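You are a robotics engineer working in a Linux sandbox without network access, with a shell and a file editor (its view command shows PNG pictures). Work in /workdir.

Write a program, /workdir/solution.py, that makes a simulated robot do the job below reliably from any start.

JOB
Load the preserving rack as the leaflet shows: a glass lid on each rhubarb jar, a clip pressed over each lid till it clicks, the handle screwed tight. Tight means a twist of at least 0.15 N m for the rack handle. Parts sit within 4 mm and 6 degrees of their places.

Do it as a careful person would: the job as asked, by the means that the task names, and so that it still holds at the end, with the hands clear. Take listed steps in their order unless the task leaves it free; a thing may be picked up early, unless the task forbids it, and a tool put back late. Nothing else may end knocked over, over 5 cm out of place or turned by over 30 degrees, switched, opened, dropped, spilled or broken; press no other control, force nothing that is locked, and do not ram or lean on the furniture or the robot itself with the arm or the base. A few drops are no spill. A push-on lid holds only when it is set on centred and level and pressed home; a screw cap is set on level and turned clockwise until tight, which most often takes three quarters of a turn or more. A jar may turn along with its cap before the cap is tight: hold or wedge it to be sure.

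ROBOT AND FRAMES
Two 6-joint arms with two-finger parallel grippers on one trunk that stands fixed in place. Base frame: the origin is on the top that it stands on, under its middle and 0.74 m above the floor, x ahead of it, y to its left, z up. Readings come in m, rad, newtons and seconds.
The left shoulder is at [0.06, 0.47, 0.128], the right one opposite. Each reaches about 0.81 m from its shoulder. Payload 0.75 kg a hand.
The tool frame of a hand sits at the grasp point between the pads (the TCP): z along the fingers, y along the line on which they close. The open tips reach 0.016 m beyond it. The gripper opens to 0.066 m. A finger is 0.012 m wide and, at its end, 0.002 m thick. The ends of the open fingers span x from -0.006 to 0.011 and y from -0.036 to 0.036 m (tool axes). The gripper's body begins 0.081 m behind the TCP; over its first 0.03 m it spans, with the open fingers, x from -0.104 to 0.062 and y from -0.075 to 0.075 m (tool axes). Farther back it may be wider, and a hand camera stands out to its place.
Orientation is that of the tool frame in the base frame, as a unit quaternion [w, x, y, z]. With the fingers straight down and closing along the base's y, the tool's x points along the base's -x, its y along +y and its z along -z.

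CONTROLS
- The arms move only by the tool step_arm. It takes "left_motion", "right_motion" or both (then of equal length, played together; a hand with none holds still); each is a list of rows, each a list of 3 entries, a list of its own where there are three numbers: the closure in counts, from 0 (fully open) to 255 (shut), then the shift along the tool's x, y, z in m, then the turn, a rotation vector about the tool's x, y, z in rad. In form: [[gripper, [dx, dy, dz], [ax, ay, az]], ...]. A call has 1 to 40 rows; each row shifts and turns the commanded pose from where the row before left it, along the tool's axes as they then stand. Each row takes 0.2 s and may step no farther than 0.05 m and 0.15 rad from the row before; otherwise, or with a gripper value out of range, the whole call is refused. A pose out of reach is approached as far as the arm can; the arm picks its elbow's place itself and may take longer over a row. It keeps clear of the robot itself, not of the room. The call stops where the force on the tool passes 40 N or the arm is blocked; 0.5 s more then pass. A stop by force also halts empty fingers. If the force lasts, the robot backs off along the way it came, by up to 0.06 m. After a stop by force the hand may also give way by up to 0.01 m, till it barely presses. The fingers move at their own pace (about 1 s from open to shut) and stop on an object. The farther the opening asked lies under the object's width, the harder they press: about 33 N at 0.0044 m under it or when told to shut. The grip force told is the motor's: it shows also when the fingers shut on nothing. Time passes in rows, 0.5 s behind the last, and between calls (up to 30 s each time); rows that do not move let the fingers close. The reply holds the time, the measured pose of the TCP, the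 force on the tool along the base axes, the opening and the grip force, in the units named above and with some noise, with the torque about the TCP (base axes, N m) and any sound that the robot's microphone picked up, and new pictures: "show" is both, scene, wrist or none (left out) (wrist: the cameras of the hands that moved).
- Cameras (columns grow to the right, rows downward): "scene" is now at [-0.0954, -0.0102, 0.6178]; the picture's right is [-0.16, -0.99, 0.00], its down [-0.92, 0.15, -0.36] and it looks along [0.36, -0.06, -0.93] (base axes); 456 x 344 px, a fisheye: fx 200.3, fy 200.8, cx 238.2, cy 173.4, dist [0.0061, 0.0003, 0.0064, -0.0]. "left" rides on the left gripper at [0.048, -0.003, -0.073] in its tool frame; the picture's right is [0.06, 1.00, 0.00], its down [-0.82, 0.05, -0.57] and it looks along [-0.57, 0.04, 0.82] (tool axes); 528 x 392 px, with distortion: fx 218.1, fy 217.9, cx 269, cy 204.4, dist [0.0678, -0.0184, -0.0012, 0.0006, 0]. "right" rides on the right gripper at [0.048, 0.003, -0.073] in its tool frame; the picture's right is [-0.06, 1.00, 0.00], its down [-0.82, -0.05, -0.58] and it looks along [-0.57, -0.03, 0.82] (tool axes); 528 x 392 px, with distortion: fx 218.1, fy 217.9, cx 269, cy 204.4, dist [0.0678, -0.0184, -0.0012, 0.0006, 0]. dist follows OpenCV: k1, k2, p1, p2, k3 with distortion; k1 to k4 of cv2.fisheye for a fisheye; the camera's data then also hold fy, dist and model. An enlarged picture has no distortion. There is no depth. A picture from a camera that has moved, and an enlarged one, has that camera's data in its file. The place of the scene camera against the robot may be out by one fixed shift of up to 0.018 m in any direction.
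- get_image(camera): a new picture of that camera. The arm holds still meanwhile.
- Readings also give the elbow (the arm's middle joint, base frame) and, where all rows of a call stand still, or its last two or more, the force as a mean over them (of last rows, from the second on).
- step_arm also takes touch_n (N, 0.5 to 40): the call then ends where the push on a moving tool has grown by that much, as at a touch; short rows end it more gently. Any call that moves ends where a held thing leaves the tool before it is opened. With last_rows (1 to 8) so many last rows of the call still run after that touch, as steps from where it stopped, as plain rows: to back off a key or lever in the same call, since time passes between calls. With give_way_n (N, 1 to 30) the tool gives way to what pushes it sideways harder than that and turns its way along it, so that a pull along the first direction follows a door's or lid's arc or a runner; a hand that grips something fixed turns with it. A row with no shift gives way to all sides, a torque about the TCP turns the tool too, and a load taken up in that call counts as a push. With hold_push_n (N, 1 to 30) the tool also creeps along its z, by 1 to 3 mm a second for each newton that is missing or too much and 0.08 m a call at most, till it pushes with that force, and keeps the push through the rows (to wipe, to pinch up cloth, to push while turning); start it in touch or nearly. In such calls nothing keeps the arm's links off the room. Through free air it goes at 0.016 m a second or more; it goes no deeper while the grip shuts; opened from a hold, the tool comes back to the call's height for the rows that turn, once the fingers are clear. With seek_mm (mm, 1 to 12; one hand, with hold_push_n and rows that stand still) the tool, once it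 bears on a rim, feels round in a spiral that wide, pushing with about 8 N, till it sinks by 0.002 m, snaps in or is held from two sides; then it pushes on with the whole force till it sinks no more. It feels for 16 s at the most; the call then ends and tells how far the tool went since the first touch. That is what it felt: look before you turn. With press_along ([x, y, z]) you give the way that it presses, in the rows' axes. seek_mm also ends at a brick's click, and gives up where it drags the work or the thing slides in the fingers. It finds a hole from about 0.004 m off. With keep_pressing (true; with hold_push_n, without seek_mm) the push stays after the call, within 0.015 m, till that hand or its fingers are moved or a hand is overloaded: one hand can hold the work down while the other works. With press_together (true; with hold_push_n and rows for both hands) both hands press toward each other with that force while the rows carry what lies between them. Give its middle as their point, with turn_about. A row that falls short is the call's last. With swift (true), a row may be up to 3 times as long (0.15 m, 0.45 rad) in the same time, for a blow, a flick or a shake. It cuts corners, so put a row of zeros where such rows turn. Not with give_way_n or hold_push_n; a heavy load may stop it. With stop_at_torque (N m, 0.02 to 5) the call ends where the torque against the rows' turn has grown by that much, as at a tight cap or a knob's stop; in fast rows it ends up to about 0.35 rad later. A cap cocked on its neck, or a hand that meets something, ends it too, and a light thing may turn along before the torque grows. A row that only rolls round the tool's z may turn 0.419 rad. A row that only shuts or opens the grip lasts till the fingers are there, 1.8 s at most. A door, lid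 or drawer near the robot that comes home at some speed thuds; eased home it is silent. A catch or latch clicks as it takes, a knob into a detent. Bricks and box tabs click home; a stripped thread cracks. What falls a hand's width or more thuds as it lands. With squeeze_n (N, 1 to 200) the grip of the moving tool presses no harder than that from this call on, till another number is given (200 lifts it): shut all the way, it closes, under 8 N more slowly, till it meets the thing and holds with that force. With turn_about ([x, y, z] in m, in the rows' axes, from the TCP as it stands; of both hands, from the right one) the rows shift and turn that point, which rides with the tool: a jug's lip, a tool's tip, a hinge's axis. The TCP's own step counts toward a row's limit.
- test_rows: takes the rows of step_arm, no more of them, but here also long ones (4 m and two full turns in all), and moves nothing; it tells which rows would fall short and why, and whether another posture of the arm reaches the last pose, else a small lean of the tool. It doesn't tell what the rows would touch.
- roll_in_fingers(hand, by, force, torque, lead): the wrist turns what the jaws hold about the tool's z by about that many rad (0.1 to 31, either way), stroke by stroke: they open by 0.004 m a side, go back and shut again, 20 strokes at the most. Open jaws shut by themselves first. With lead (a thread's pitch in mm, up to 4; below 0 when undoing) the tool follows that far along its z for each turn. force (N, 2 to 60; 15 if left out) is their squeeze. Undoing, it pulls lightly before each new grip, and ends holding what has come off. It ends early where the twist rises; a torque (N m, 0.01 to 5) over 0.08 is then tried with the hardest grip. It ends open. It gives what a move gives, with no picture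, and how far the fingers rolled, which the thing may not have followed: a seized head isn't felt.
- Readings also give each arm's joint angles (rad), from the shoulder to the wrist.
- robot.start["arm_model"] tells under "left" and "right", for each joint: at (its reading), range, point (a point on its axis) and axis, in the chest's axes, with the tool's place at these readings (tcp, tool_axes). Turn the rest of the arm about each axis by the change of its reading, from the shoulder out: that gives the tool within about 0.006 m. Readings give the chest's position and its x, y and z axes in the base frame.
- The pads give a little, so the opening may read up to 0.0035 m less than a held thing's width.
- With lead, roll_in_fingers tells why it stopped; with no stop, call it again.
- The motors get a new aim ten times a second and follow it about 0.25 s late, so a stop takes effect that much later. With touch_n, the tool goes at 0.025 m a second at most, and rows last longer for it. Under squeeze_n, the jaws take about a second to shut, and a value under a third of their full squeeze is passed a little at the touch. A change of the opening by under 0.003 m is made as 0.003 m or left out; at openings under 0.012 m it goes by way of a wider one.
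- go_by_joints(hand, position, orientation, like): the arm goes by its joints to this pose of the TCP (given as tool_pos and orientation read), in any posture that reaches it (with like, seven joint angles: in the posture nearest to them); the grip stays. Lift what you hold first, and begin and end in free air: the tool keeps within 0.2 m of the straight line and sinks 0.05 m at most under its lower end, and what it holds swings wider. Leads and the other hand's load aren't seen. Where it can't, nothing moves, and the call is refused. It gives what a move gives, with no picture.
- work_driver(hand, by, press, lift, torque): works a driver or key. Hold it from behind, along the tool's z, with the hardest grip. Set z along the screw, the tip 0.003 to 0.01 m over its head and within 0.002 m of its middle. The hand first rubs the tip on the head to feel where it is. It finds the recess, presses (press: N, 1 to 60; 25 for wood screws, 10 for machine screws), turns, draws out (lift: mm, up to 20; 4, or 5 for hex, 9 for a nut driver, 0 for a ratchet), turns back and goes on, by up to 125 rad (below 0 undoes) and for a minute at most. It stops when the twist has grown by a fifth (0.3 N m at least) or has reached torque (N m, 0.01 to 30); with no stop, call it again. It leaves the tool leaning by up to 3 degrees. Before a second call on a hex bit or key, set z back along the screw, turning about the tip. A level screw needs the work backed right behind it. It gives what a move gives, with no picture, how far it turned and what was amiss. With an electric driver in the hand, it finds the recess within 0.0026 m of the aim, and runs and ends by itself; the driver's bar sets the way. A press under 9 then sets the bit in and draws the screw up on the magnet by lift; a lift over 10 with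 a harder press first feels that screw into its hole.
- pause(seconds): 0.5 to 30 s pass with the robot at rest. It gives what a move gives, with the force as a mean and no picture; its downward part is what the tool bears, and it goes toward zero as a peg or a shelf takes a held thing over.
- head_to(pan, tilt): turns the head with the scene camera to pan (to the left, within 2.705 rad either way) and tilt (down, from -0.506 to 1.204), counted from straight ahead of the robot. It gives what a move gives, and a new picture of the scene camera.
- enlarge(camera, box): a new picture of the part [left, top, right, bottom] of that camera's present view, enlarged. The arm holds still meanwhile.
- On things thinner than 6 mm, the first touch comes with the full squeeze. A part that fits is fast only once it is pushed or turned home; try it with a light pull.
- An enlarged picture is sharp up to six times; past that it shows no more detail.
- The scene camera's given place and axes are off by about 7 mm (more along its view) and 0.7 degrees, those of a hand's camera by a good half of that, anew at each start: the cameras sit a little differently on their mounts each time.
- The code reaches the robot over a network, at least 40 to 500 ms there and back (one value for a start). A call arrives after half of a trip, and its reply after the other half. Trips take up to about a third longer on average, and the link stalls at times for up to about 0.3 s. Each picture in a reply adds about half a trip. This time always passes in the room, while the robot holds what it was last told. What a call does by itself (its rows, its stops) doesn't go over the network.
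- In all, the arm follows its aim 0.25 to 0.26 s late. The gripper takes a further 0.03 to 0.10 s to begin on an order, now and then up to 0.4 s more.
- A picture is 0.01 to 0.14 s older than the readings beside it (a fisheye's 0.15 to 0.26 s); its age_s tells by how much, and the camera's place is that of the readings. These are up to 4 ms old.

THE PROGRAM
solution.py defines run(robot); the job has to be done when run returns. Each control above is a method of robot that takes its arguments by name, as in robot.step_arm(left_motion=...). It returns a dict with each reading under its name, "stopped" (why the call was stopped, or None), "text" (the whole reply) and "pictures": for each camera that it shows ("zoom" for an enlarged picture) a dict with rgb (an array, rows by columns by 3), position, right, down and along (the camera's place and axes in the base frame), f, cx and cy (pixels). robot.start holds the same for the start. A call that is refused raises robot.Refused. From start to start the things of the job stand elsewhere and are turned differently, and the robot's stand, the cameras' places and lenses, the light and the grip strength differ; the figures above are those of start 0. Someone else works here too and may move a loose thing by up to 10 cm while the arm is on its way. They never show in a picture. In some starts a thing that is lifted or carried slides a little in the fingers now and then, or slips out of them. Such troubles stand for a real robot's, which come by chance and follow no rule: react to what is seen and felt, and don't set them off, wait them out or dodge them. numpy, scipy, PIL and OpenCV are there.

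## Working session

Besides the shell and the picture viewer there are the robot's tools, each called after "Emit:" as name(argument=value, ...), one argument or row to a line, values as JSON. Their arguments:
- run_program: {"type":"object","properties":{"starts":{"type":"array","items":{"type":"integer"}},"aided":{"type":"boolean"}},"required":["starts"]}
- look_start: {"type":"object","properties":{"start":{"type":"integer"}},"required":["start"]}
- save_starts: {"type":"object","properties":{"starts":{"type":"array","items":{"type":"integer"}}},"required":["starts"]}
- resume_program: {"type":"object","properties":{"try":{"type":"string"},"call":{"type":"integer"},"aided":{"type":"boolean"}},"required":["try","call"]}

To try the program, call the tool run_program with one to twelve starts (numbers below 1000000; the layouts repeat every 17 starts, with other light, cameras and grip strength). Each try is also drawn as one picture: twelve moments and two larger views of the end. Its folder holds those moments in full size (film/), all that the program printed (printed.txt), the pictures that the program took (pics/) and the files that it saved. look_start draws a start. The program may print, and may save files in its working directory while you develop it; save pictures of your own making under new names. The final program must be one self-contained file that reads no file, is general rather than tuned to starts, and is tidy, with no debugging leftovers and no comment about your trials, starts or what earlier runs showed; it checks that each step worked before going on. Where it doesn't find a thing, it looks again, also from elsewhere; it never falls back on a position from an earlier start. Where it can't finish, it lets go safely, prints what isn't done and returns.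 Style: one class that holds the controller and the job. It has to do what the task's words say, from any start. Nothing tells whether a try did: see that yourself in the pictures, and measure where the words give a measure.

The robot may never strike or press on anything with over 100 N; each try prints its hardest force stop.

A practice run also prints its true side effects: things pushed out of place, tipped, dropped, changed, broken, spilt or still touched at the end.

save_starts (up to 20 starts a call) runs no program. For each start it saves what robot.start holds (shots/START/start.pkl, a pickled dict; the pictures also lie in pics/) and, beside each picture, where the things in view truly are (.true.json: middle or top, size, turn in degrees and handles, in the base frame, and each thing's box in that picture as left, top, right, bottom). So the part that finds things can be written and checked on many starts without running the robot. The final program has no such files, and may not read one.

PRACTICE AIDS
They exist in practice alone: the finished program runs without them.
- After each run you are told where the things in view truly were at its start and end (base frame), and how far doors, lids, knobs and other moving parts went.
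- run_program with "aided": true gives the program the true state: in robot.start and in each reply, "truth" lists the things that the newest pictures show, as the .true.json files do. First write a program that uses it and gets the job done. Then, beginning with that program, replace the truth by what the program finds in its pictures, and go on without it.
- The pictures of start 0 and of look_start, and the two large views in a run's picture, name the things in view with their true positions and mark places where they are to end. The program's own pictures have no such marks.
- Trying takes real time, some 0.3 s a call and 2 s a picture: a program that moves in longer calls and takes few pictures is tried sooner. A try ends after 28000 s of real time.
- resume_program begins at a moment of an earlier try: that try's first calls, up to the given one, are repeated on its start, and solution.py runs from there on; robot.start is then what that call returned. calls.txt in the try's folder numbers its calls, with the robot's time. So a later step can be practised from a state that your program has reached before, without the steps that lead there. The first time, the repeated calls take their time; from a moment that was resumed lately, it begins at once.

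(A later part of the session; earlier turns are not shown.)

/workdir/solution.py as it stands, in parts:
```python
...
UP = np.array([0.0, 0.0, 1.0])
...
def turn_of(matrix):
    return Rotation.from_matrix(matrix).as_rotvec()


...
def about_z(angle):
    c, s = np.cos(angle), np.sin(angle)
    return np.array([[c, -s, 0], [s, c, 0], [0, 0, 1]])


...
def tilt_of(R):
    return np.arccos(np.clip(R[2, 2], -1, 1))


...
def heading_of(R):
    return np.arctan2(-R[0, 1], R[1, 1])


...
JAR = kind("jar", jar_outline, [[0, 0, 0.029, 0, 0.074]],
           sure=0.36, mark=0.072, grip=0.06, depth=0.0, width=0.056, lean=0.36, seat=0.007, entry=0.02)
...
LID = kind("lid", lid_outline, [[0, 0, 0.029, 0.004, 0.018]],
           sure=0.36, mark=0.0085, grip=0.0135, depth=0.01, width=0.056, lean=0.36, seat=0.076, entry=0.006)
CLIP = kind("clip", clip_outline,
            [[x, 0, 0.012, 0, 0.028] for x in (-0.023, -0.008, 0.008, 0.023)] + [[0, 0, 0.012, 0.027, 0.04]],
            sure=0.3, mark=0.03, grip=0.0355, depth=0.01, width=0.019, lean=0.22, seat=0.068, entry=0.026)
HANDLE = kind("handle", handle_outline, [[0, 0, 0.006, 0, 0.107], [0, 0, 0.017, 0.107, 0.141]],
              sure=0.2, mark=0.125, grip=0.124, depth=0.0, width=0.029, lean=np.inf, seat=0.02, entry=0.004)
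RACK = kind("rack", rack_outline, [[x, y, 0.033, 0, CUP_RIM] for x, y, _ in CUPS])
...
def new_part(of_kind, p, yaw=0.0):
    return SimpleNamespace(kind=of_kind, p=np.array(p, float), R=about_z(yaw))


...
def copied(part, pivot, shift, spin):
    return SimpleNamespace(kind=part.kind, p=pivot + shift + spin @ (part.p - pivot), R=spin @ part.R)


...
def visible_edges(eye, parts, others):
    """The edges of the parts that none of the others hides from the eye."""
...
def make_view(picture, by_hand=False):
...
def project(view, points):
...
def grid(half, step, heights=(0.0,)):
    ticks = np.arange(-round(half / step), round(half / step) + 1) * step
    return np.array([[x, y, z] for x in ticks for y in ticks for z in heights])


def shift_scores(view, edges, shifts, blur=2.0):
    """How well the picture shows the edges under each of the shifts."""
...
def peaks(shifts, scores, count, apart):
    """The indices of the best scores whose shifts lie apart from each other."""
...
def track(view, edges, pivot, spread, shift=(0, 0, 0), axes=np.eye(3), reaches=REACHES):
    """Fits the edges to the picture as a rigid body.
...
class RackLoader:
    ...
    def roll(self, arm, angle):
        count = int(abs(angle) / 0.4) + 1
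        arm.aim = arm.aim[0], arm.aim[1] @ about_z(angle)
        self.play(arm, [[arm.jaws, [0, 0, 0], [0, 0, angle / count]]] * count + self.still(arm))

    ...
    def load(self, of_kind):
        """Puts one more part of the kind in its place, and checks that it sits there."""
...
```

View /workdir/view/a.png

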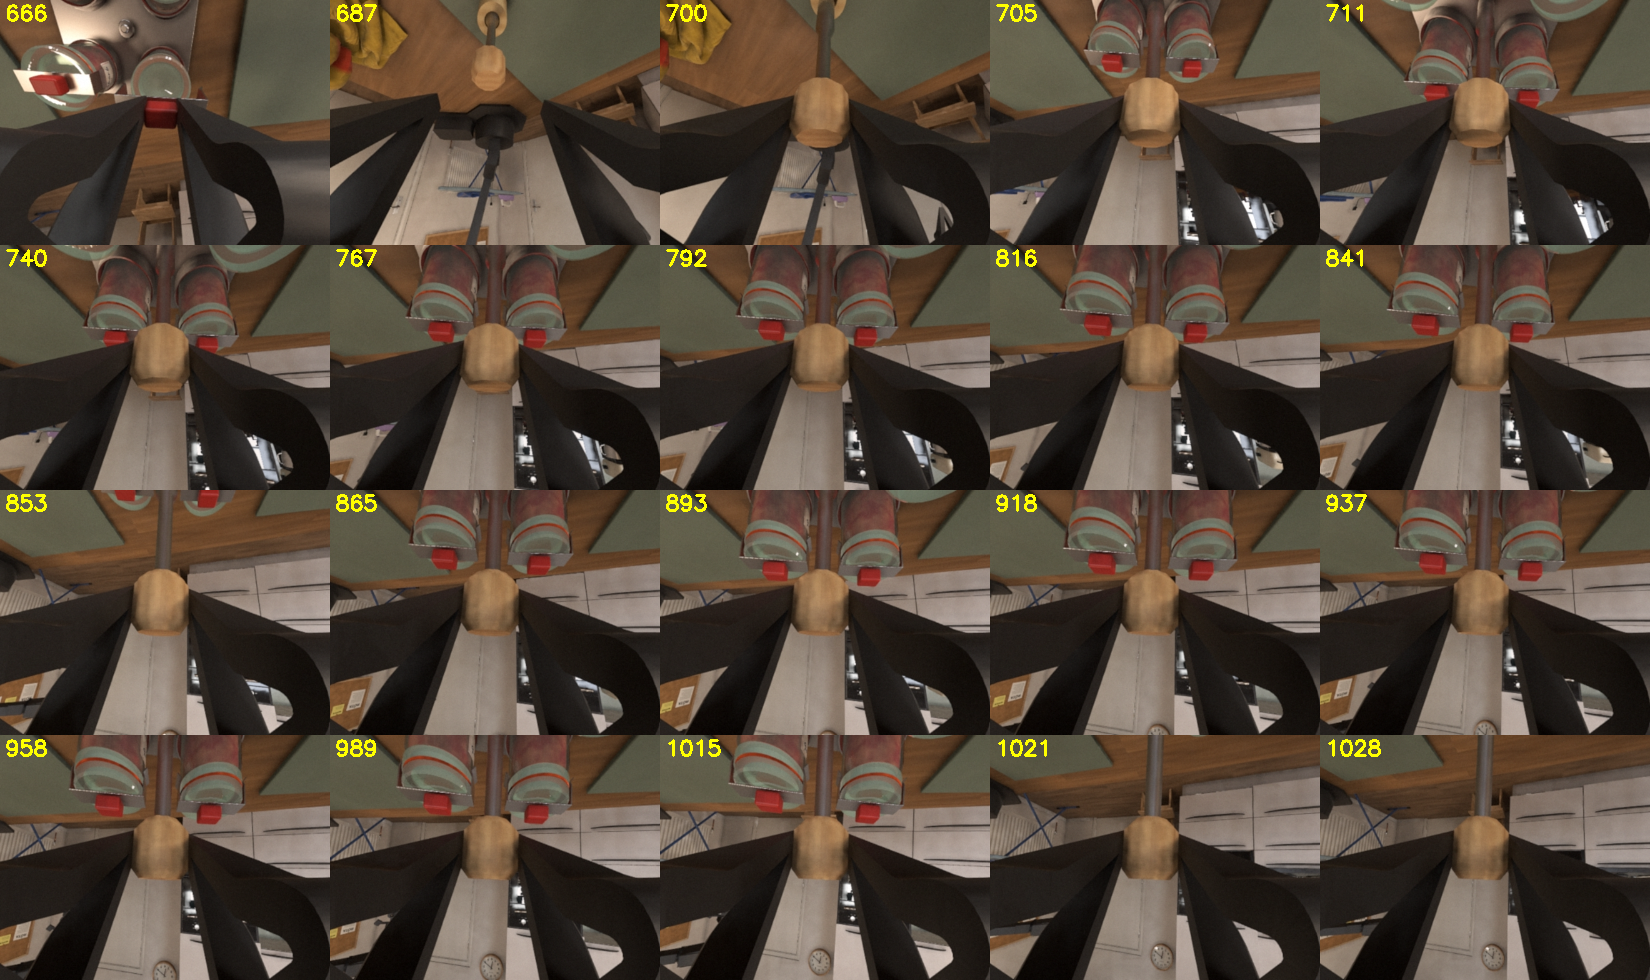

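```bash
cd /workdir; cp solution.py /tmp/final_041.py; cat > /tmp/an.py <<'E'
import sys,json,glob,cv2,numpy as np
sys.path.insert(0,'/tmp'); from final_041 import *
np.set_printoptions(precision=1,suppress=True,linewidth=200)
D='/workdir/runs/041_start208/pics/'
rack=new_part(RACK,[.38,.111,0],np.radians(29)); body=[rack]
for x,y in ((.442,.094),(.399,.172),(.363,.05),(.318,.129)):
    body+=[new_part(JAR,[x,y,.007]),new_part(LID,[x,y,.076]),new_part(CLIP,[x,y,.068],np.radians(30))]
Mc=np.array([[0.06,1.0,0.0],[-0.82,0.05,-0.57],[-0.57,0.04,0.82]]); u,_,vt=np.linalg.svd(Mc); Mc=u@vt; mp=np.array([.048,-.003,-.073])
grasp=None; ims=[]
for n in (702,705,708,711,730,740,756,767,780,792,802,816,830,841,850,862,865,870,893,903,918,927,937,946,958,975,989,1002,1015):
    j=json.load(open(D+f'{n}_left.json')); v=make_view(dict(j,rgb=cv2.imread(D+f'{n}_left.png')[:,:,::-1]))
    R=v.axes.T@Mc; p=v.eye-R@mp; w=.015
    corners=np.array([[0.008,w-0.001,0.017],[-0.005,w-0.001,0.017],[-0.03,w+0.003,-0.05],[0.024,w+0.004,-0.05],[0.024,w+0.033,-0.055],[0.008,w+0.003,0.017]])
    for side in(-1,1):
        rim=np.linspace(corners,np.roll(corners,-1,0),6).reshape(-1,3)*[1,side,1]; cv2.fillConvexPoly(v.hidden,cv2.convexHull(project(v,rim@R.T+p).astype(np.int32)),1)
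    H=new_part(HANDLE,p-UP*.124); best=(0,)
    for sh in grid(.008,.004)[:,[0,2,1]]@R.T:
        r=track(v,visible_edges(v.eye,[H],[]),p,[.004,.003,.004,.04,.08,.02],sh,R)
        if r[2]>best[0]: best=(r[2],*r)
    H=copied(H,p,best[1],best[2])
    e=visible_edges(v.eye,body,body+[H]); mark=np.array([.38,.111,.025]); sh=grid(.014,.002,(-.008,0,.008)); sh=sh[peaks(sh,shift_scores(v,e[::3],sh),3,.006)]
    s,spin,q=max((track(v,e,mark,[.01]*3+[.06,.06,.06],x) for x in sh),key=lambda f:f[2])
    B=about_z(heading_of(R)).T
    foot=spin.T@(H.p-mark-s); print(n,'tcp',B@(p-[.38,.111,0])*1e3,'lean %.0f'%np.degrees(tilt_of(-R)*0+np.arccos(-R[2,2])),'qH %.2f qR %.2f'%(best[0],q),'foot-stud',B@foot*1e3,'axis',np.degrees(B@spin.T@H.R[:,2])[:2],'rackshift',B@s*1e3,np.degrees(B@turn_of(spin)))
E
python3 /tmp/an.py; python3 - <<'E'
import glob,re
for d in sorted(glob.glob('/workdir/runs/03[679]_*')):
    t=open(d+'/notes.txt').read(); g=re.findall(r'grip handle \S+ (\S+)',t)
    print(d[-12:],g[:1],*[m[0].replace('  ',' ')+'t'+m[1] for m in re.findall(r'down handle (\[.*?\]) tilt (\S+)',t)])
E
```

```text
702 tcp [  9.3  -4.7 250.3] lean 28 qH 0.18 qR 0.53 foot-stud [ 4.2 -0.1 91.8] axis [2.2 0.9] rackshift [-0.3 -0.4  5.1] [ 2.4 -1.4  0.8]
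705 tcp [  8.2  -3.2 201.7] lean 28 qH 0.15 qR 0.53 foot-stud [ 4.5  1.1 51.6] axis [4.3 2.9] rackshift [-1.7 -3.3  4.9] [ 2.5 -1.2  0.3]
708 tcp [  7.5  -4.  170.4] lean 28 qH 0.16 qR 0.50 foot-stud [-0.   1.   9.7] axis [2.3 2.9] rackshift [-1.7 -5.4  4.8] [ 2.5 -1.3  0.1]
711 tcp [  8.8  -5.7 156.8] lean 28 qH 0.20 qR 0.43 foot-stud [ 4.7 -1.2 -1.5] axis [1.8 2. ] rackshift [-2.3 -5.8  5.1] [ 2.5 -1.   0.1]
730 tcp [  4.8  -6.  156.7] lean 30 qH 0.19 qR 0.41 foot-stud [-4.4  0.7  7.2] axis [6.5 2.6] rackshift [-2.  -6.9  4.9] [ 2.5 -1.5  0. ]
740 tcp [  4.1  -6.6 153.6] lean 32 qH 0.20 qR 0.41 foot-stud [-3.1 -0.5  1.9] axis [6.3 2.1] rackshift [-2.  -7.1  4.4] [ 2.5 -1.6  0.1]
756 tcp [  8.8  -6.8 156.4] lean 33 qH 0.19 qR 0.49 foot-stud [ 2.4 -0.1  2. ] axis [5.7 2.5] rackshift [-2.9 -7.7  4.4] [ 2.3 -1.2 -0.2]
767 tcp [  7.4  -4.9 156.5] lean 34 qH 0.18 qR 0.50 foot-stud [10.3  3.6 -1.6] axis [0.2 0.7] rackshift [-2.6 -7.7  4.3] [ 2.3 -1.4 -0.2]
780 tcp [  7.3  -8.3 156.6] lean 34 qH 0.18 qR 0.51 foot-stud [ 9.3  1.1 -2.1] axis [1.2 0.5] rackshift [-2.9 -7.9  4.7] [ 2.3 -1.2 -0.2]
792 tcp [  6.4  -6.  156.4] lean 36 qH 0.16 qR 0.50 foot-stud [ 9.   3.3 -1.4] axis [1.4 0.7] rackshift [-2.9 -8.3  3.9] [ 2.2 -1.5 -0.3]
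802 tcp [ 10.7  -6.7 156.6] lean 37 qH 0.17 qR 0.51 foot-stud [15.3  3.1 -2. ] axis [-0.   0.5] rackshift [-3.7 -8.4  4.4] [ 2.2 -0.9 -0.4]
816 tcp [  9.6  -5.1 156.6] lean 38 qH 0.17 qR 0.51 foot-stud [ 5.5  4.3 -0.9] axis [3.5 0.5] rackshift [-3.6 -8.6  4.3] [ 2.1 -0.9 -0.5]
830 tcp [ 11.1  -7.4 156.6] lean 39 qH 0.15 qR 0.51 foot-stud [13.3  1.8 -1.5] axis [1.6 0.9] rackshift [-4.1 -8.7  4.3] [ 2.  -0.7 -0.5]
841 tcp [  6.1  -2.9 156.8] lean 39 qH 0.18 qR 0.51 foot-stud [ 5.3  6.1 -0.9] axis [2.5 1.6] rackshift [-4.2 -9.   4.2] [ 2.  -0.8 -0.5]
850 tcp [  5.   -7.8 156.8] lean 40 qH 0.15 qR 0.52 foot-stud [ 6.9  2.2 -1. ] axis [1.2 1.5] rackshift [-4.3 -9.5  4.4] [ 2.  -0.5 -0.6]
862 tcp [  4.2  -5.4 201.1] lean 42 qH 0.14 qR 0.53 foot-stud [13.7  1.2 44.1] axis [-1.1  1.2] rackshift [-4.5 -5.8  3.2] [ 1.9 -0.7 -0.4]
865 tcp [  4.5  -6.8 166.9] lean 42 qH 0.17 qR 0.54 foot-stud [14.3  2.3  9.6] axis [-1.9  0.7] rackshift [-5.2 -8.2  3.6] [ 2.1 -0.3 -0.3]
870 tcp [  5.   -8.5 155.9] lean 42 qH 0.16 qR 0.53 foot-stud [22.1  0.   3.7] axis [-5.3  1.7] rackshift [-5.  -9.   3.2] [ 2.2 -0.4 -0.3]
893 tcp [  0.1  -9.  154.6] lean 43 qH 0.16 qR 0.53 foot-stud [10.4  0.1 -2.3] axis [-1.5  1.2] rackshift [-5.5 -9.2  3.2] [ 2.  -0.3 -0.5]
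903 tcp [  2.5  -7.6 155.8] lean 44 qH 0.15 qR 0.54 foot-stud [0.8 2.1 0.2] axis [3.1 1.9] rackshift [-5.6 -9.6  2.9] [ 2.  -0.3 -0.5]
918 tcp [  5.9  -8.5 155.8] lean 45 qH 0.15 qR 0.53 foot-stud [6.4 1.  0.1] axis [3.  1.4] rackshift [-5.9 -9.4  2.8] [ 2.1 -0.3 -0.4]
927 tcp [  3.5  -6.6 155.8] lean 45 qH 0.17 qR 0.53 foot-stud [0.1 3.7 0.3] axis [3.4 0.9] rackshift [-6.  -9.4  2.8] [ 1.9 -0.3 -0.6]
937 tcp [  3.   -9.8 156.1] lean 46 qH 0.15 qR 0.52 foot-stud [12.8 -0.5 -0.5] axis [-0.8  1.3] rackshift [-5.9 -9.9  3.1] [ 2.  -0.4 -0.5]
946 tcp [  0.1  -7.4 155.9] lean 46 qH 0.18 qR 0.52 foot-stud [4.2 2.2 0. ] axis [1.3 1.5] rackshift [-6.  -9.8  2.7] [ 1.9 -0.3 -0.7]
958 tcp [  4.7  -8.2 155.9] lean 47 qH 0.16 qR 0.52 foot-stud [ 9.9  0.4 -0.3] axis [1.  2.1] rackshift [-6.1 -9.9  2.8] [ 2.  -0.4 -0.5]
975 tcp [  4.1  -6.8 155.6] lean 48 qH 0.16 qR 0.52 foot-stud [10.8  1.9 -0.1] axis [0. 2.] rackshift [ -6.5 -10.    2.2] [ 1.9 -0.3 -0.6]
989 tcp [  1.5  -7.3 155.5] lean 49 qH 0.16 qR 0.52 foot-stud [ 6.1  1.7 -0.2] axis [0.2 1.8] rackshift [ -6.4 -10.3   2.1] [ 1.8 -0.4 -0.6]
1002 tcp [ -0.6  -4.1 154.2] lean 49 qH 0.16 qR 0.53 foot-stud [ 8.9  7.5 -0.8] axis [-0.3  1.4] rackshift [-7.4 -9.5  1.5] [ 1.9 -0.2 -0.6]
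1015 tcp [ -0.2  -6.2 154.6] lean 50 qH 0.18 qR 0.53 foot-stud [9.9 6.  0.1] axis [-0.9  1. ] rackshift [-8.  -9.6  1.2] [ 1.8 -0.  -0.6]
036_start139 ['20.0'] [ 6.3 -4.  5.1]t1.2 [-1.4 -0.5 5. ]t1.0 [-1.4 0.1 5. ]t1.2 [-3.  1.7 0.6]t1.8
036_start140 ['27.0'] [ 3.7 -8.5 6.7]t1.6 [-3.3 6.  2.9]t2.0
036_start145 ['21.0'] [ 6.5 -3.6 6.1]t0.7 [-7.3 3.3 7.1]t3.2 [-5.2 3.7 5.7]t1.1 [ 2. -3.6 5.7]t0.4 [-1.2 1.7 0.6]t0.3
036_start146 ['30.0'] [ 1.8 -2.8 6. ]t0.3 [-0.8 -0.9 6. ]t0.2 [-2.  2.7 1.6]t0.4
036_start148 ['25.0'] [ 5.1 -5.1 6.1]t0.9 [-3.1 1.6 1.5]t0.9
036_start149 ['26.0'] [ 3.8 -6.1 5.1]t0.9 [1.2 0.1 5.3]t0.5 [-4.9 5.1 5.8]t2.7 [-2.8 2.9 0.8]t0.3
036_start151 ['15.0'] [ 4. -4.4 3.3]t0.8 [-1.6 1.1 -1.1]t1.0
/036_start69 ['25.0'] [ 5.2 -4.5 5.2]t1.4 [-4.2 2.8 5.6]t0.8 [-2.7 4.  5.8]t3.2 [-3.4 1.  1. ]t1.0
/036_start86 ['26.0'] [ 4.9 -3.5 6.9]t1.1 [-4.7 2.1 7. ]t0.8 [-3.6 2.3 7. ]t2.2 [-3.1 1.1 2.2]t0.7
037_start140 ['28.0'] [ 2.7 -4.9 6.9]t1.2 [-1.7 3.  6.9]t0.8 [-0.1 3.6 7.5]t1.4 [-2.3 1.9 2.8]t0.7
037_start154 ['25.0'] [ 6.1 -3.9 7.1]t1.0 [-7.3 5.3 7.7]t1.8 [-2.8 1.5 2.5]t0.5
037_start156 ['20.0'] [ 4.3 -2.4 4.7]t0.7 [-4.4 0.5 4.8]t1.2 [-4.9 3.1 5.1]t2.8 [ 2.9 -1.5 4.4]t1.0 [-0.8 4.2 -0.4]t1.1
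037_start157 ['28.0'] [ 3.9 -5.1 6. ]t1.3 [-2.2 -1.1 0.6]t1.0
037_start160 ['27.0'] [ 3.4 -4.5 6.2]t1.1 [-0.9 0.5 1.7]t1.1
037_start163 ['30.0'] [ 2.9 -5.1 6. ]t1.3 [-1.5 2.6 5.9]t0.3 [-1.2 2.9 5.9]t0.4 [-0.4 -3.  6.1]t0.4 [-3.  1.3 1.1]t0.8
037_start164 ['25.0'] [ 4.5 -6.1 6.9]t1.7 [-3.1 4.  7.4]t0.6 [-2.8 2.7 2.4]t0.7
039_start165 ['25.0'] [ 4.7 -6.  6.8]t1.5 [-2.5 3.2 6.7]t0.1 [-3.7 2.4 6.7]t1.7 [-2.1 3.1 1.9]t0.7
039_start167 ['31.0'] [ 6.8 -5.7 6.2]t1.5 [-2.4 -1.3 1.5]t0.9
039_start175 ['26.0'] [ 3. -5.8 6.9]t1.1 [-3.  0.8 2.3]t0.3
```

```bash
cd /workdir; md5sum solution.py; wc -l solution.py; cat src/d_job.py
```

```text
327f2aef344ca3b013b4f8670e67df22  solution.py
1575 solution.py
    # ------------------------------------------------------------ picking up and putting down

    @staticmethod
    def grasp_point(part, R):
        """Where the TCP belongs.  Leaning fingers take a clip higher, so that their edges clear its strip."""
        forward = R[:, 2] * FLAT * (part.kind is CLIP)
        pads = part.p + part.R[:, 2] * (part.kind.grip + 0.006 * norm(forward)) + 0.003 * forward
        return pads - R[:, 2] * part.kind.depth

    def grasp_axes(self, arm, part):
        """The least leaning way to take the part that is in reach and clear of its neighbours, with its cost.

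        A clip is taken square on, unless it is so far off that only a grasp askew reaches it.
        """
        toward, obstacles = bearing(arm.name, part.p), self.obstacles(but=part)
        if part.kind is CLIP:
            headings = [(yaw_of(part.R) + side + askew, 1.6 * abs(askew))
                        for side in (-np.pi / 2, np.pi / 2) for askew in np.radians(np.arange(-24, 25, 8))]
        else:
            headings = [(toward + aside, 0) for aside in np.radians(np.arange(-90, 91, 15))]
        lift = 0.06 if part.kind is HANDLE else 0.025
        options = [(np.inf, hand_axes(toward))]
        for heading, cost in headings:
            for lean in np.radians(np.arange(0, 73, 2.5)):
                R = hand_axes(heading, lean)
                p = self.grasp_point(part, R)
                if in_reach(arm.name, p, R) and in_reach(arm.name, p + lift * UP, R):
                    jam = self.intrusion(p + gripper_points(FULL_OPENING) @ R.T, obstacles, 0.006) + 0.004
                    cost += max(lean, 3 * lean - 1.9) + 0.15 * abs(wrap(heading - toward)) + 60 * max(jam, 0)
                    options.append((cost, R))
                    break
        return min(options, key=lambda option: option[0])

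    def righting_axes(self, arm, jar):
        """The way to take a fallen jar that leaves the hand least leaning once the jar is upright, with its cost."""
        mouth, options = np.arctan2(jar.R[1, 2], jar.R[0, 2]), [(np.inf, None)]
        obstacles, tilt = np.vstack([self.obstacles(), FIXTURES]), min(tilt_of(jar.R), np.pi / 2)
        for lean in np.radians(np.arange(-40, 51, 5)):
            R, left_over = hand_axes(mouth + np.pi * (lean >= 0), lean), abs(tilt - abs(lean))
            p = self.grasp_point(jar, R)
            jam = self.intrusion(p + gripper_points(FULL_OPENING) @ R.T, obstacles, 0.006)
            reached = in_reach(arm.name, p, R) and in_reach(arm.name, p + 0.025 * UP, R)
            if reached and jam < 0.03 and left_over < (0.95 if lean >= 0 else 1.15):
                options.append((left_over + 60 * max(jam, 0), R))
        return min(options, key=lambda option: option[0])

    def grasp_pose(self, arm, part):
        cost, R = self.righting_axes(arm, part) if part.kind is FALLEN_JAR else self.grasp_axes(arm, part)
        if cost == np.inf:
            raise RuntimeError(f"the {part.kind.name} is out of reach")
        return self.grasp_point(part, R), R

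    def reach_for(self, arm, part):
        """Brings the open fingers round the part, looking twice on the way."""
        of_kind, sure = part.kind, min(part.kind.sure, SURE)
        above = UP * (of_kind.height - of_kind.grip + 0.024 - of_kind.depth)
        goal, R = self.grasp_pose(arm, part)
        self.travel(arm, goal + above - 0.04 * R[:, 2], R)
        self.locate(arm, self.hand_view(arm), [part], part.p + part.R[:, 2] * of_kind.mark, 0.026, sure)
        goal, R = self.grasp_pose(arm, part)
        self.glide(arm, [(goal + above, R)], 0.015)
        self.locate(arm, self.hand_view(arm), [part], part.p + part.R[:, 2] * of_kind.mark, 0.006, sure)
        if of_kind is CLIP:
            self.grip(arm, 0.036)
        goal, R = self.grasp_pose(arm, part)
        self.glide(arm, [(goal + 0.7 * above, R)], 0.008)
        self.steer(arm, np.zeros(3), goal + 0.7 * above, 0.001, 0.004)
        self.steer(arm, np.zeros(3), goal, 0.001, 0.0012)

    def shut_on(self, arm, part):
        self.grip(arm, 0)
        self.note("grip", part.kind.name, round(self.opening(arm), 4), np.degrees(tilt_of(-self.pose(arm)[1])).round())
        if abs(self.opening(arm) - part.kind.width) > min(0.005, part.kind.width / 2):
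            raise RuntimeError(f"the fingers missed the {part.kind.name}")

    def pick(self, arm, part):
        self.reach_for(arm, part)
        p, R = self.pose(arm)
        self.shut_on(arm, part)
        if part.kind is CLIP and self.opening(arm) < CLIP.width + 0.0007:
            part.R = about_z(wrap(heading_of(R) + np.pi / 2 - yaw_of(part.R), np.pi)) @ part.R
        slide = R[:, 1] * (R[:, 1] @ (p - part.p - part.R[:, 2] * part.kind.grip))
        arm.held, part.grasp, self.clicked = part, (R.T @ (part.p + slide - p), R.T @ part.R), False
        if part.kind.name in ("jar", "lid", "clip") and norm((part.p - self.rack.p)[:2]) > 0.12:
            self.vacated.append(part.p)
        self.shift(arm, UP * (0.052 if part.kind is HANDLE else 0.016), 0.006)
        self.check_grasp(arm, self.hand_view(arm))

    def check_grasp(self, arm, view):
        if not self.locate_held(arm, view):
            raise RuntimeError(f"the {arm.held.kind.name} has shifted in the fingers")

    def let_go(self, arm):
        """Opens the fingers and draws them back."""
        narrow = self.opening(arm) < 0.04
        if arm.held:
            self.carried(arm).R = about_z(yaw_of(arm.held.R))
        arm.held = None
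        self.grip(arm, self.opening(arm) + 0.017 if narrow else FULL_OPENING)
        p, R = self.pose(arm)
        clear = [(p - 0.045 * R[:, 2], R)]
        self.glide(arm, clear, 0.01)
        if not arm.aim_known:
            self.fix_aim(arm)
            self.glide(arm, clear, 0.01)
        if narrow:
            self.grip(arm, FULL_OPENING)

    @staticmethod
    def holding_pose(arm, foot, yaw):
        """The pose of the tool that has the held part upright at that place."""
        p, R = arm.held.grasp
        R = about_z(yaw) @ R.T
        return foot - R @ p, R

    def placing_yaw(self, arm, foot, hover, yaws=None):
        """The turn of the held part with which the hand has most room and ease at that place."""
        obstacles, options = self.obstacles(), []
        for yaw in np.radians(np.arange(0, 360, 10)) if yaws is None else yaws:
            p, R = self.holding_pose(arm, foot, yaw)
            jam = self.intrusion(p + gripper_points(FULL_OPENING) @ R.T, obstacles, 0.006) + 0.006
            twist = abs(wrap(heading_of(R) - bearing(arm.name, foot)))
            wrist_straight = max(0.45 - joints_for(arm.name, p, R)[4], 0)
            far = sum(cost for slack, cost in ((0, 1), (0.012, 9)) for height in (0, hover)
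                      if not in_reach(arm.name, p + height * UP, R, slack))
            awkward = not all(in_reach(arm.name, *pose) for pose in between(self.pose(arm), (p, R), 0.04, 0.12))
            cost = max(twist, 3 * twist - 3) + 200 * max(jam, 0) + 4 * wrist_straight + far + 2 * awkward
            options.append((cost, yaw))
        return min(options)[1]

    def lower(self, arm, z, doubt, least_step=0.0025, least_lag=0.0025):
        """Lowers the held part in steps until it bears on something; returns how far over z that is.

        Within `doubt` of z the steps are small, and it goes no farther than that under z.  Friction
        alone can hold the hand back, so the higher it stalls, the farther it has to lag.
        """
        p, R = self.pose(arm)
        over = self.carried(arm).p[2] - z
        while over > -doubt:
            step = np.clip(over - doubt, least_step, 0.008)
            p = p - step * UP
            self.glide(arm, [(p, R)], 0.004, learn=False)
            before, over = over, self.carried(arm).p[2] - z
            if before - over < 0.3 * step and self.pose(arm)[0][2] - p[2] > np.clip(over, least_lag, 0.007):
                break
        self.note("lowered", round(over * 1e3, 1))
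        return over

    def free_spots(self, part):
        """Places on the part's own board from which others have been taken."""
        others = self.obstacles(but=part)
        return [spot for spot in self.vacated if np.all(norm(others[:, :2] - spot[:2]) > others[:, 2] + 0.045)]

    def put_down(self, arm, spot):
        for _ in range(2):
            self.travel(arm, *self.holding_pose(arm, spot + 0.02 * UP, self.placing_yaw(arm, spot, 0.02)))
            if self.locate_held(arm, self.hand_view(arm)):
                break
        self.lower(arm, spot[2], 0.012, least_lag=0.005)
        self.let_go(arm)

    def bring_near(self, part):
        """Moves a part that is too far for the left hand's upright grasp to a nearer place."""
        spots = [spot for spot in self.free_spots(part) if norm(spot - part.p) < 0.3 and
                 norm(spot - SHOULDER["left"]) < norm(part.p - SHOULDER["left"]) - 0.02]
        if spots:
            arm = min((self.left, self.right), key=lambda arm: self.grasp_axes(arm, part)[0])
            if arm is self.right:
                self.rest(self.left)
            self.pick(arm, part)
            self.put_down(arm, min(spots, key=lambda spot: norm(spot - SHOULDER["left"])))
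            if arm is self.right:
                self.rest(arm)

    def stand_jar_up(self):
        """Looks for a jar that has toppled, and sets it upright on a free place."""
        self.withdraw()
        for batch in self.lookouts():
            found = [pair for view, middle in batch for pair in spot_fallen_jar(view, middle, self.parts())]
            quality, jar = best_of(found + [(0, None)])
            self.note("fallen", quality, jar)
            if quality > FALLEN_JAR.sure:
                self.pick(min((self.left, self.right), key=lambda arm: self.righting_axes(arm, jar)[0]), jar)
                self.withdraw()
                self.loose.append(new_part(JAR, jar.p))
                return

    def take(self, of_kind):
        """Picks up the handiest loose part of the kind with the left hand."""
        if of_kind is JAR and lacking(JAR, self.assembly() + self.loose) > 0:
            self.stand_jar_up()
        parts = [part for part in self.loose if part.kind is of_kind]
        if not parts:
            raise RuntimeError(f"no {of_kind.name} is in sight")
        part = min(parts, key=lambda part: self.grasp_axes(self.left, part)[0] + norm(part.p - SHOULDER["left"]))
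        if self.grasp_axes(self.left, part)[0] > of_kind.lean:
            self.bring_near(part)
        self.pick(self.left, part)

    # ------------------------------------------------------------ loading the rack

    def on_rack(self, point):
        return self.rack.p + self.rack.R @ point

    def seat(self, slot, of_kind):
        """Where the foot of the slot's next part belongs."""
        middle = slot.parts[-1].p if slot.parts else self.on_rack(slot.point)
        return middle * FLAT + UP * (self.rack.p[2] + of_kind.seat + 0.0015)

    def look_at_rack(self, point=np.zeros(3)):
        arm = self.left
        height = max(part.p[2] + part.kind.height for part in self.assembly()) + 0.09
        heading = bearing(arm.name, self.on_rack(point))
        self.travel(arm, self.on_rack(point) + about_z(heading) @ [-0.02, 0, height], hand_axes(heading, 0.1))
        view = self.hand_view(arm)
        self.locate_rack(view, point + CUP_RIM * UP, 0.03)
        return view

    def seat_yaws(self, of_kind):
        """Clips lie along the rack; the handle is held so that the camera sees between the jars to its foot."""
        if of_kind is CLIP:
            return yaw_of(self.rack.R) + np.array([0, np.pi])
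        if of_kind is HANDLE:
            return yaw_of(self.rack.R) - heading_of(self.left.held.grasp[1].T) + np.arange(4) * np.pi / 2

    def hover(self, slot, short):
        """Brings the held part just over its seat, or that much short of it, looking at both."""
        arm, part = self.left, self.left.held
        of_kind = part.kind
        heights = (0.1, 0.05, 0.015, 0.004) if of_kind is HANDLE else (0.022, 0.016, 0.005)

        def over_seat(height):
            level = about_z(heading_of(self.pose(arm)[1]))
            return self.seat(slot, of_kind) + level @ [-short, 0, of_kind.entry + height]

        for _ in range(TRIES):
            yaw = self.placing_yaw(arm, self.seat(slot, of_kind), of_kind.entry + heights[0], self.seat_yaws(of_kind))
            self.travel(arm, *self.holding_pose(arm, over_seat(heights[0]), yaw))
            yaw -= yaw_of(self.rack.R)
            for height in heights[1:]:
                view = self.hand_view(arm)
                self.check_grasp(arm, view)
                self.locate_rack(view, slot.point + UP * (of_kind.seat + of_kind.entry), 0.012 * (height == heights[1]))
                if norm((self.carried(arm).p - over_seat(0))[:2]) > 0.02:
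                    break
                self.glide(arm, [self.holding_pose(arm, over_seat(height), yaw + yaw_of(self.rack.R))], 0.006)
                self.steer(arm, part.grasp[0], over_seat(height))
            else:
                return
        raise RuntimeError("the rack does not stay in its place")

    def press_clip(self):
        """Presses harder and harder; tells whether the clip clicked, which it may do as the hand eases off."""
        arm = self.left
        for force in (14, 22, 30):
            if not self.clicked:
                self.play(arm, self.still(arm, 10), hold_push_n=force, press_along=(self.pose(arm)[1].T @ -UP).tolist())
                self.lose_aim(arm)
                self.note("pressed", force, self.clicked)
        pressed, R = self.pose(arm)
        for rise in np.arange(1, 8) * 0.004:
            if not self.clicked and self.pose(arm)[0][2] < pressed[2] + 0.007:
                self.glide(arm, [(pressed + rise * UP, R)], 0.004, learn=False)
        return self.clicked

    def find_stud(self):
        """Sinks the handle's foot onto the stud; tells whether it is on.

        The pictures leave the height in doubt, so it first touches the stud off its middle.  It is on
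        when it gets well under the height at which the misses mostly come to rest.
        """
        arm, handle = self.left, self.left.held
        top = self.seat(self.stud, HANDLE) + UP * HANDLE.entry
        sight = top - self.hand_view(arm).eye
        level = about_z(np.arctan2(sight[1], sight[0]))
        self.steer(arm, handle.grasp[0], top + level @ [0.003, 0, 0.005])
        over = self.lower(arm, top[2], 0.006, 0.0015, 0.004)
        self.note("down", self.stud)
        if abs(over) > 0.006:
            return False
        top = top + sight * over / sight[2]
        rests = [top[2]]
        for along, across in STUD_SEARCH:
            goal = top + level @ [0.0016 * along, 0.0016 * across, 0.003]
            self.shift(arm, 0.007 * UP, 0.004)
            if tilt_of(self.carried(arm).R) > 0.03:
                self.glide(arm, [self.holding_pose(arm, goal + 0.002 * UP, yaw_of(handle.R))], 0.004)
            self.steer(arm, handle.grasp[0], goal, 0.0006, 0.0012)
            self.note("over", self.stud)
            self.lower(arm, top[2] - HANDLE.entry, 0.008, 0.0015)
            self.play(arm, self.still(arm, 5))
            rim, felt = sorted(rests)[len(rests) // 2], self.carried(arm).p[2]
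            self.locate_held(arm, self.hand_view(arm))
            self.note("down", self.stud)
            rests.append(self.carried(arm).p[2])
            if felt < rim - 0.0024 and 0.0033 < rim - rests[-1] < 0.0075:
                return True
        return False

    def set_home(self, slot):
        """Brings the hovering part onto its seat; tells whether it got there."""
        of_kind = self.left.held.kind
        if of_kind is HANDLE:
            return self.find_stud()
        over = self.lower(self.left, self.seat(slot, of_kind)[2], 0.005)
        return over < max(0.0035, of_kind.entry / 2.5) and (of_kind is not CLIP or self.press_clip())

    def put(self, slot):
        """Puts the held part on its seat and lets go."""
        arm, of_kind = self.left, self.left.held.kind
        slot.tried = True
        for share in 1, 2, 0, 3:
            self.hover(slot, share * CLIP_DRIFT * (of_kind is CLIP))
            self.note("over", slot)
            if self.set_home(slot):
                return self.let_go(arm)
            self.shift(arm, UP * (of_kind.entry + 0.012), 0.006)
        raise RuntimeError(f"the {of_kind.name} does not go home")

    def inspect(self, view, slot, part):
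        """Looks for the part about the slot's seat; tells whether it is there, and whether it sits right.

        A picture tells little along the line of sight, so the part is taken to lie as near to the
        seat's height as that line allows.  A clip sits right if it has clicked.
        """
        part.p = self.seat(slot, part.kind)
        mark = part.p + UP * part.kind.mark
        shift, spin, quality = self.fit(view, [part], mark, 0.01, 0.06)
        sight = mark - view.eye
        offset = shift - sight * (shift[2] - np.clip(shift[2], -0.002, 0.002)) / sight[2]
        there = quality > part.kind.sure and shift[2] > -0.007
        right = there and norm(offset[:2]) < 0.0045 and shift[2] < 0.008 and tilt_of(spin) < 0.1
        if part.kind is CLIP:
            right = self.clicked
        if there:
            part.p = part.p + (np.clip(offset, -0.002, 0.002) if right else shift)
            part.R = about_z(yaw_of(spin)) @ part.R
        self.note("inspect", part, shift * 1e3, offset * 1e3, np.degrees([tilt_of(spin), wrap(yaw_of(part.R) - yaw_of(self.rack.R), np.pi)]), round(quality, 2))
        return there, right

    def load(self, of_kind):
        """Puts one more part of the kind in its place, and checks that it sits there."""
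        arm = self.left
        if of_kind is HANDLE:
            slot = self.stud
        else:
            source = np.mean([part.p for part in self.loose if part.kind is of_kind] or [self.rack.p], axis=0)
            slot = max(self.cups, key=lambda cup: (-len(cup.parts), cup.tried, norm(self.on_rack(cup.point) - source)))
        part, there, right = new_part(of_kind, self.seat(slot, of_kind), yaw_of(self.rack.R)), False, False
        if slot.tried and not arm.held:
            there, right = self.inspect(self.look_at_rack(slot.point), slot, part)
        if not right:
            if there:
                self.loose.append(part)
                self.pick(arm, part)
            elif not arm.held:
                self.take(of_kind)
            part = arm.held
            self.put(slot)
            view = self.hand_view(arm)
            self.locate_rack(view, slot.point + UP * of_kind.seat, 0)
            if not self.inspect(view, slot, part)[1] and not self.inspect(self.look_at_rack(slot.point), slot, part)[1]:
                raise RuntimeError(f"the {of_kind.name} does not sit right")
        self.loose, slot.tried = without(self.loose, [part]), False
        slot.parts.append(part)

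    def screw_handle(self):
        """Turns the handle clockwise, stroke by stroke, until it is tight; it bears down so that the thread takes."""
        arm, (handle,) = self.left, self.stud.parts
        R = hand_axes(bearing(arm.name, handle.p))
        self.travel(arm, self.grasp_point(handle, R) + 0.045 * UP, R)
        self.locate_rack(self.hand_view(arm), UP * HANDLE.grip, 0.01)
        knob = self.on_rack(UP * (HANDLE.seat + HANDLE.grip))
        self.glide(arm, [(knob + 0.03 * UP, R)], 0.008)
        self.steer(arm, np.zeros(3), knob + 0.03 * UP)
        self.steer(arm, np.zeros(3), knob)
        twists = [0.0]
        for _ in range(9):
            self.grip(arm, 0.05)
            self.roll(arm, -2.6 - self.read_joints(arm)[5])
            self.shut_on(arm, handle)
            ceiling = self.pose(arm)[0][2] + 0.0005
            while self.read_joints(arm)[5] < 2.45:
                if len(twists) == 1 or self.pose(arm)[0][2] > ceiling:
                    self.shift(arm, -0.002 * UP, learn=False)
                step = np.clip(TIGHT + 0.03 - twists[-1], 0.07, 0.25)
                self.roll(arm, step)
                self.screwed += step
                twists.append(self.twist(arm))
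                self.note("screw", round(self.screwed, 2), round(self.twist(arm), 3), self.pose(arm)[0] * 1e3, self.now["left_ft_force"])
                if twists[-1] >= TIGHT or min(twists[-5:]) >= FIRM:
                    self.let_go(arm)
                    if self.screwed < THREAD:
                        raise RuntimeError("the handle jams before it is down")
                    self.look_at_rack()
                    return
        raise RuntimeError("the handle does not get tight")

    # ------------------------------------------------------------ the leaflet

    def find_leaflet(self):
        """Finds the leaflet round where it was last; returns it as seen."""
        middle, found = self.leaflet.p if self.leaflet else np.array([0.25, 0.3, 0.0]), []
        for aside, tilt in (0, 1.1), (0.5, 1.2), (-0.5, 0.95):
            view = self.face(0.65 * np.arctan2(middle[1], middle[0]) + aside, tilt)
            rough = spot_leaflet(view, middle, grid(0.24, 0.015), np.radians(np.arange(-12, 97, 6)))
            found += [rough, spot_leaflet(view, rough[1].p, grid(0.09, 0.006, (-0.012, 0, 0.012)),
                                          yaw_of(rough[1].R) + np.radians(np.arange(-4, 5, 2)))]
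            quality, leaflet = best_of(found)
            self.note("leaflet", view, quality, leaflet)
            if quality > 0.4:
                break
        if quality < SURE:
            raise RuntimeError("the leaflet is not in sight")
        if tilt_of(leaflet.R) < 0.06:
            leaflet.R = about_z(yaw_of(leaflet.R))
        drop = UP * (0.096 * np.sin(tilt_of(leaflet.R)) - leaflet.p[2])
        leaflet.p = leaflet.p + drop
        if not self.leaflet:
            self.scene_shift = drop
            self.leaflet_home = (leaflet.p + 0.13 * leaflet.R[:, 2]) * FLAT, about_z(yaw_of(leaflet.R))
        if not self.leaflet_known or norm(leaflet.p - self.leaflet.p) > 0.06:
            self.leaflet = leaflet
        return leaflet

    def follow_lane(self, arm, p, R, height):
        """Takes the hand along the lane to where it holds the leaflet at that pose, but at least so much higher."""
        self.fix_aim(arm)
        start, end = self.pose(arm)[0][0] + 0.02, p[0]
        stops = [stop for stop in LANE if min(start, end) + 0.02 < stop[0][0] < max(start, end) - 0.02]
        stops = stops[::1 if start > end else -1] + [(p, R)]
        if arm.held:
            legs = zip([(arm.held.p * FLAT, about_z(yaw_of(arm.held.R)))] + stops, stops)
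            stops = [self.clear_place(*pose) for leg in legs for pose in between(*leg, 0.04, 0.15)]
        poses = [(foot + axes @ RIDGE_GRASP + height * UP, axes @ RIDGE_AXES) for foot, axes in stops]
        floor = [-1, -1, poses[-1][0][2]]
        path = [(np.maximum(place, floor), axes) for place, axes in self.raised_path(arm, poses)]
        self.glide(arm, path if arm.held else path + poses[-1:], 0.022, learn=False)

    def set_leaflet_down(self):
        """Lowers the leaflet and lets go; where its foot catches on something, it tries a little to either side."""
        arm, sidesteps = self.left, [-0.008, -0.008, 0.024, 0.008]
        while self.lower(arm, 0.002, 0.004) > 0.02 and sidesteps:
            self.shift(arm, 0.008 * UP + sidesteps.pop(0) * self.leaflet.R[:, 1], learn=False)
        self.let_go(arm)

    def move_leaflet(self, p, R):
        """Carries the leaflet by its ridge to that pose; the hand then knows its place better than the head."""
        arm, leaflet, self.leaflet_known = self.left, self.leaflet, False
        grasp = leaflet.p + leaflet.R @ RIDGE_GRASP, leaflet.R @ RIDGE_AXES
        self.follow_lane(arm, leaflet.p - 0.072 * grasp[1][:, 2], leaflet.R, 0)
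        self.glide(arm, [grasp], 0.012, learn=False)
        self.shut_on(arm, leaflet)
        arm.held, leaflet.grasp = leaflet, (-RIDGE_AXES.T @ RIDGE_GRASP, RIDGE_AXES.T)
        self.shift(arm, 0.036 * UP, learn=False)
        self.follow_lane(arm, p, R, 0.04)
        self.set_leaflet_down()
        self.shift(arm, 0.04 * UP, learn=False)
        self.leaflet_known = True

    def park_leaflet(self):
        self.find_leaflet()
        self.move_leaflet(*LANE[-1])

    def clear_place(self, p, R):
        """The pose nearest to the given one at which the leaflet's foot is clear of everything."""
        obstacles = np.vstack([self.obstacles(but=self.leaflet), FIXTURES])
        options = []
        for angle in 0, -0.15, 0.15, -0.3, 0.3:
            axes, places = about_z(angle) @ R, p + grid(0.15, 0.005)
            local = (obstacles[:, :2] - places[:, None, :2]) @ axes[:2, :2]
            room = (norm(np.maximum(np.abs(local) - [0.21, 0.096], 0)) - obstacles[:, 2]).min(1)
            cost = norm(places - p) + 0.06 * abs(angle) + 10 * np.maximum(0.012 - room, 0)
            options.append((-cost.min(), (places[cost.argmin()], axes)))
        return best_of(options)[1]

    def return_leaflet(self):
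        p, R = self.clear_place(*self.leaflet_home)
        self.note("place", (p - self.leaflet_home[0]) * 1e3, np.degrees(yaw_of(R) - yaw_of(self.leaflet_home[1])))
        self.find_leaflet()
        self.move_leaflet(p, R)
        self.rest(self.left)
        seen = self.find_leaflet()
        if norm(seen.p - p) > 0.03 or tilt_of(seen.R) > 0.06:
            self.leaflet_known = False
            raise RuntimeError("the leaflet is not back in its place")

    # ------------------------------------------------------------ the order of the steps

    def get_ready(self):
        for arm in self.left, self.right:
            self.fix_aim(arm)
            self.find_lens(arm)
        self.rest(self.right)
        p, R = self.pose(self.left)
        self.glide(self.left, [(p * FLAT + 0.34 * UP, R)])

    def take_stock(self):
        """Surveys the table, and corrects that by how far off the hand finds the rack to be.

        A large error may mean that the rack was moved meanwhile, so it has to show twice.
        """
        error, (home, axes) = np.zeros(3), self.leaflet_home
        for _ in range(TRIES):
            self.withdraw()
            by_head = self.survey()
            seen = self.rack.p
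            self.look_at_rack()
            self.find_lens(self.left)
            self.look_at_rack()
            before, error = error, self.rack.p - seen
            self.note("error", error * 1e3)
            if min(norm(error), norm(error - before)) < 0.035:
                break
        self.scene_shift, self.leaflet_home = self.scene_shift + error, (home + error * FLAT, axes)
        self.leaflet.p = self.leaflet.p + self.leaflet.R[:, 0] * (axes[:, 0] @ error)
        for part, sight in by_head:
            part.p = part.p + error - sight * error[2] / sight[2]

    def free_hands(self):
        """Sets down what is held and takes the hands up, open."""
        for arm in self.left, self.right:
            if arm.held and arm.held.kind is CLIP and self.clicked:
                self.let_go(arm)
            elif arm.held and arm.held.kind is not LEAFLET:
                self.shift(arm, 0.015 * UP, learn=False)
                spots, shoulder = self.free_spots(arm.held) or self.vacated, SHOULDER[arm.name]
                self.put_down(arm, min(spots, key=lambda spot: norm(spot - arm.held.p) + norm(spot - shoulder)))
            elif arm.held:
                self.set_leaflet_down()
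            elif arm.jaws != OPEN or not arm.aim_known:
                self.let_go(arm)

    def withdraw(self):
        self.free_hands()
        self.rest(self.right)
        self.rest(self.left)

    def start_over(self):
        """Gets ready to repeat a step.  The handle would not stand on the table, so it stays in the hand."""
        if self.left.held and self.left.held.kind is HANDLE:
            self.shift(self.left, 0.02 * UP, learn=False)
        else:
            self.take_stock()

    def attempt(self, step, recover):
        """Tries the step until it works, recovering between the tries; tells whether it did."""
        for count in range(TRIES):
            try:
                if count:
                    recover()
                step()
                return True
            except (RuntimeError, ValueError, self.robot.Refused) as trouble:
                print(f"At {self.now['time_s']:.0f} s: {trouble}.")
                self.note("trouble", trouble)
        return False

    def run(self):
        steps = [(f"{of_kind.name} {number}", partial(self.load, of_kind))
                 for of_kind in (JAR, LID, CLIP) for number in (1, 2, 3, 4)]
        steps += [("setting the handle on", partial(self.load, HANDLE)), ("tightening the handle", self.screw_handle)]
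        if all(self.attempt(step, self.withdraw) for step in (self.get_ready, self.park_leaflet, self.take_stock)):
            while steps and self.attempt(steps[0][1], self.start_over):
                self.note("done", steps[0][0])
                steps.pop(0)
        undone = [name for name, _ in steps]
        free = self.attempt(self.withdraw, self.free_hands)
        if self.leaflet and not (free and self.attempt(self.return_leaflet, self.withdraw)):
            undone.append("putting the leaflet back")
            self.attempt(self.free_hands, self.free_hands)
        print("Not done: " + ", ".join(undone) + "." if undone else "The rack is loaded and its handle is tight.")
```

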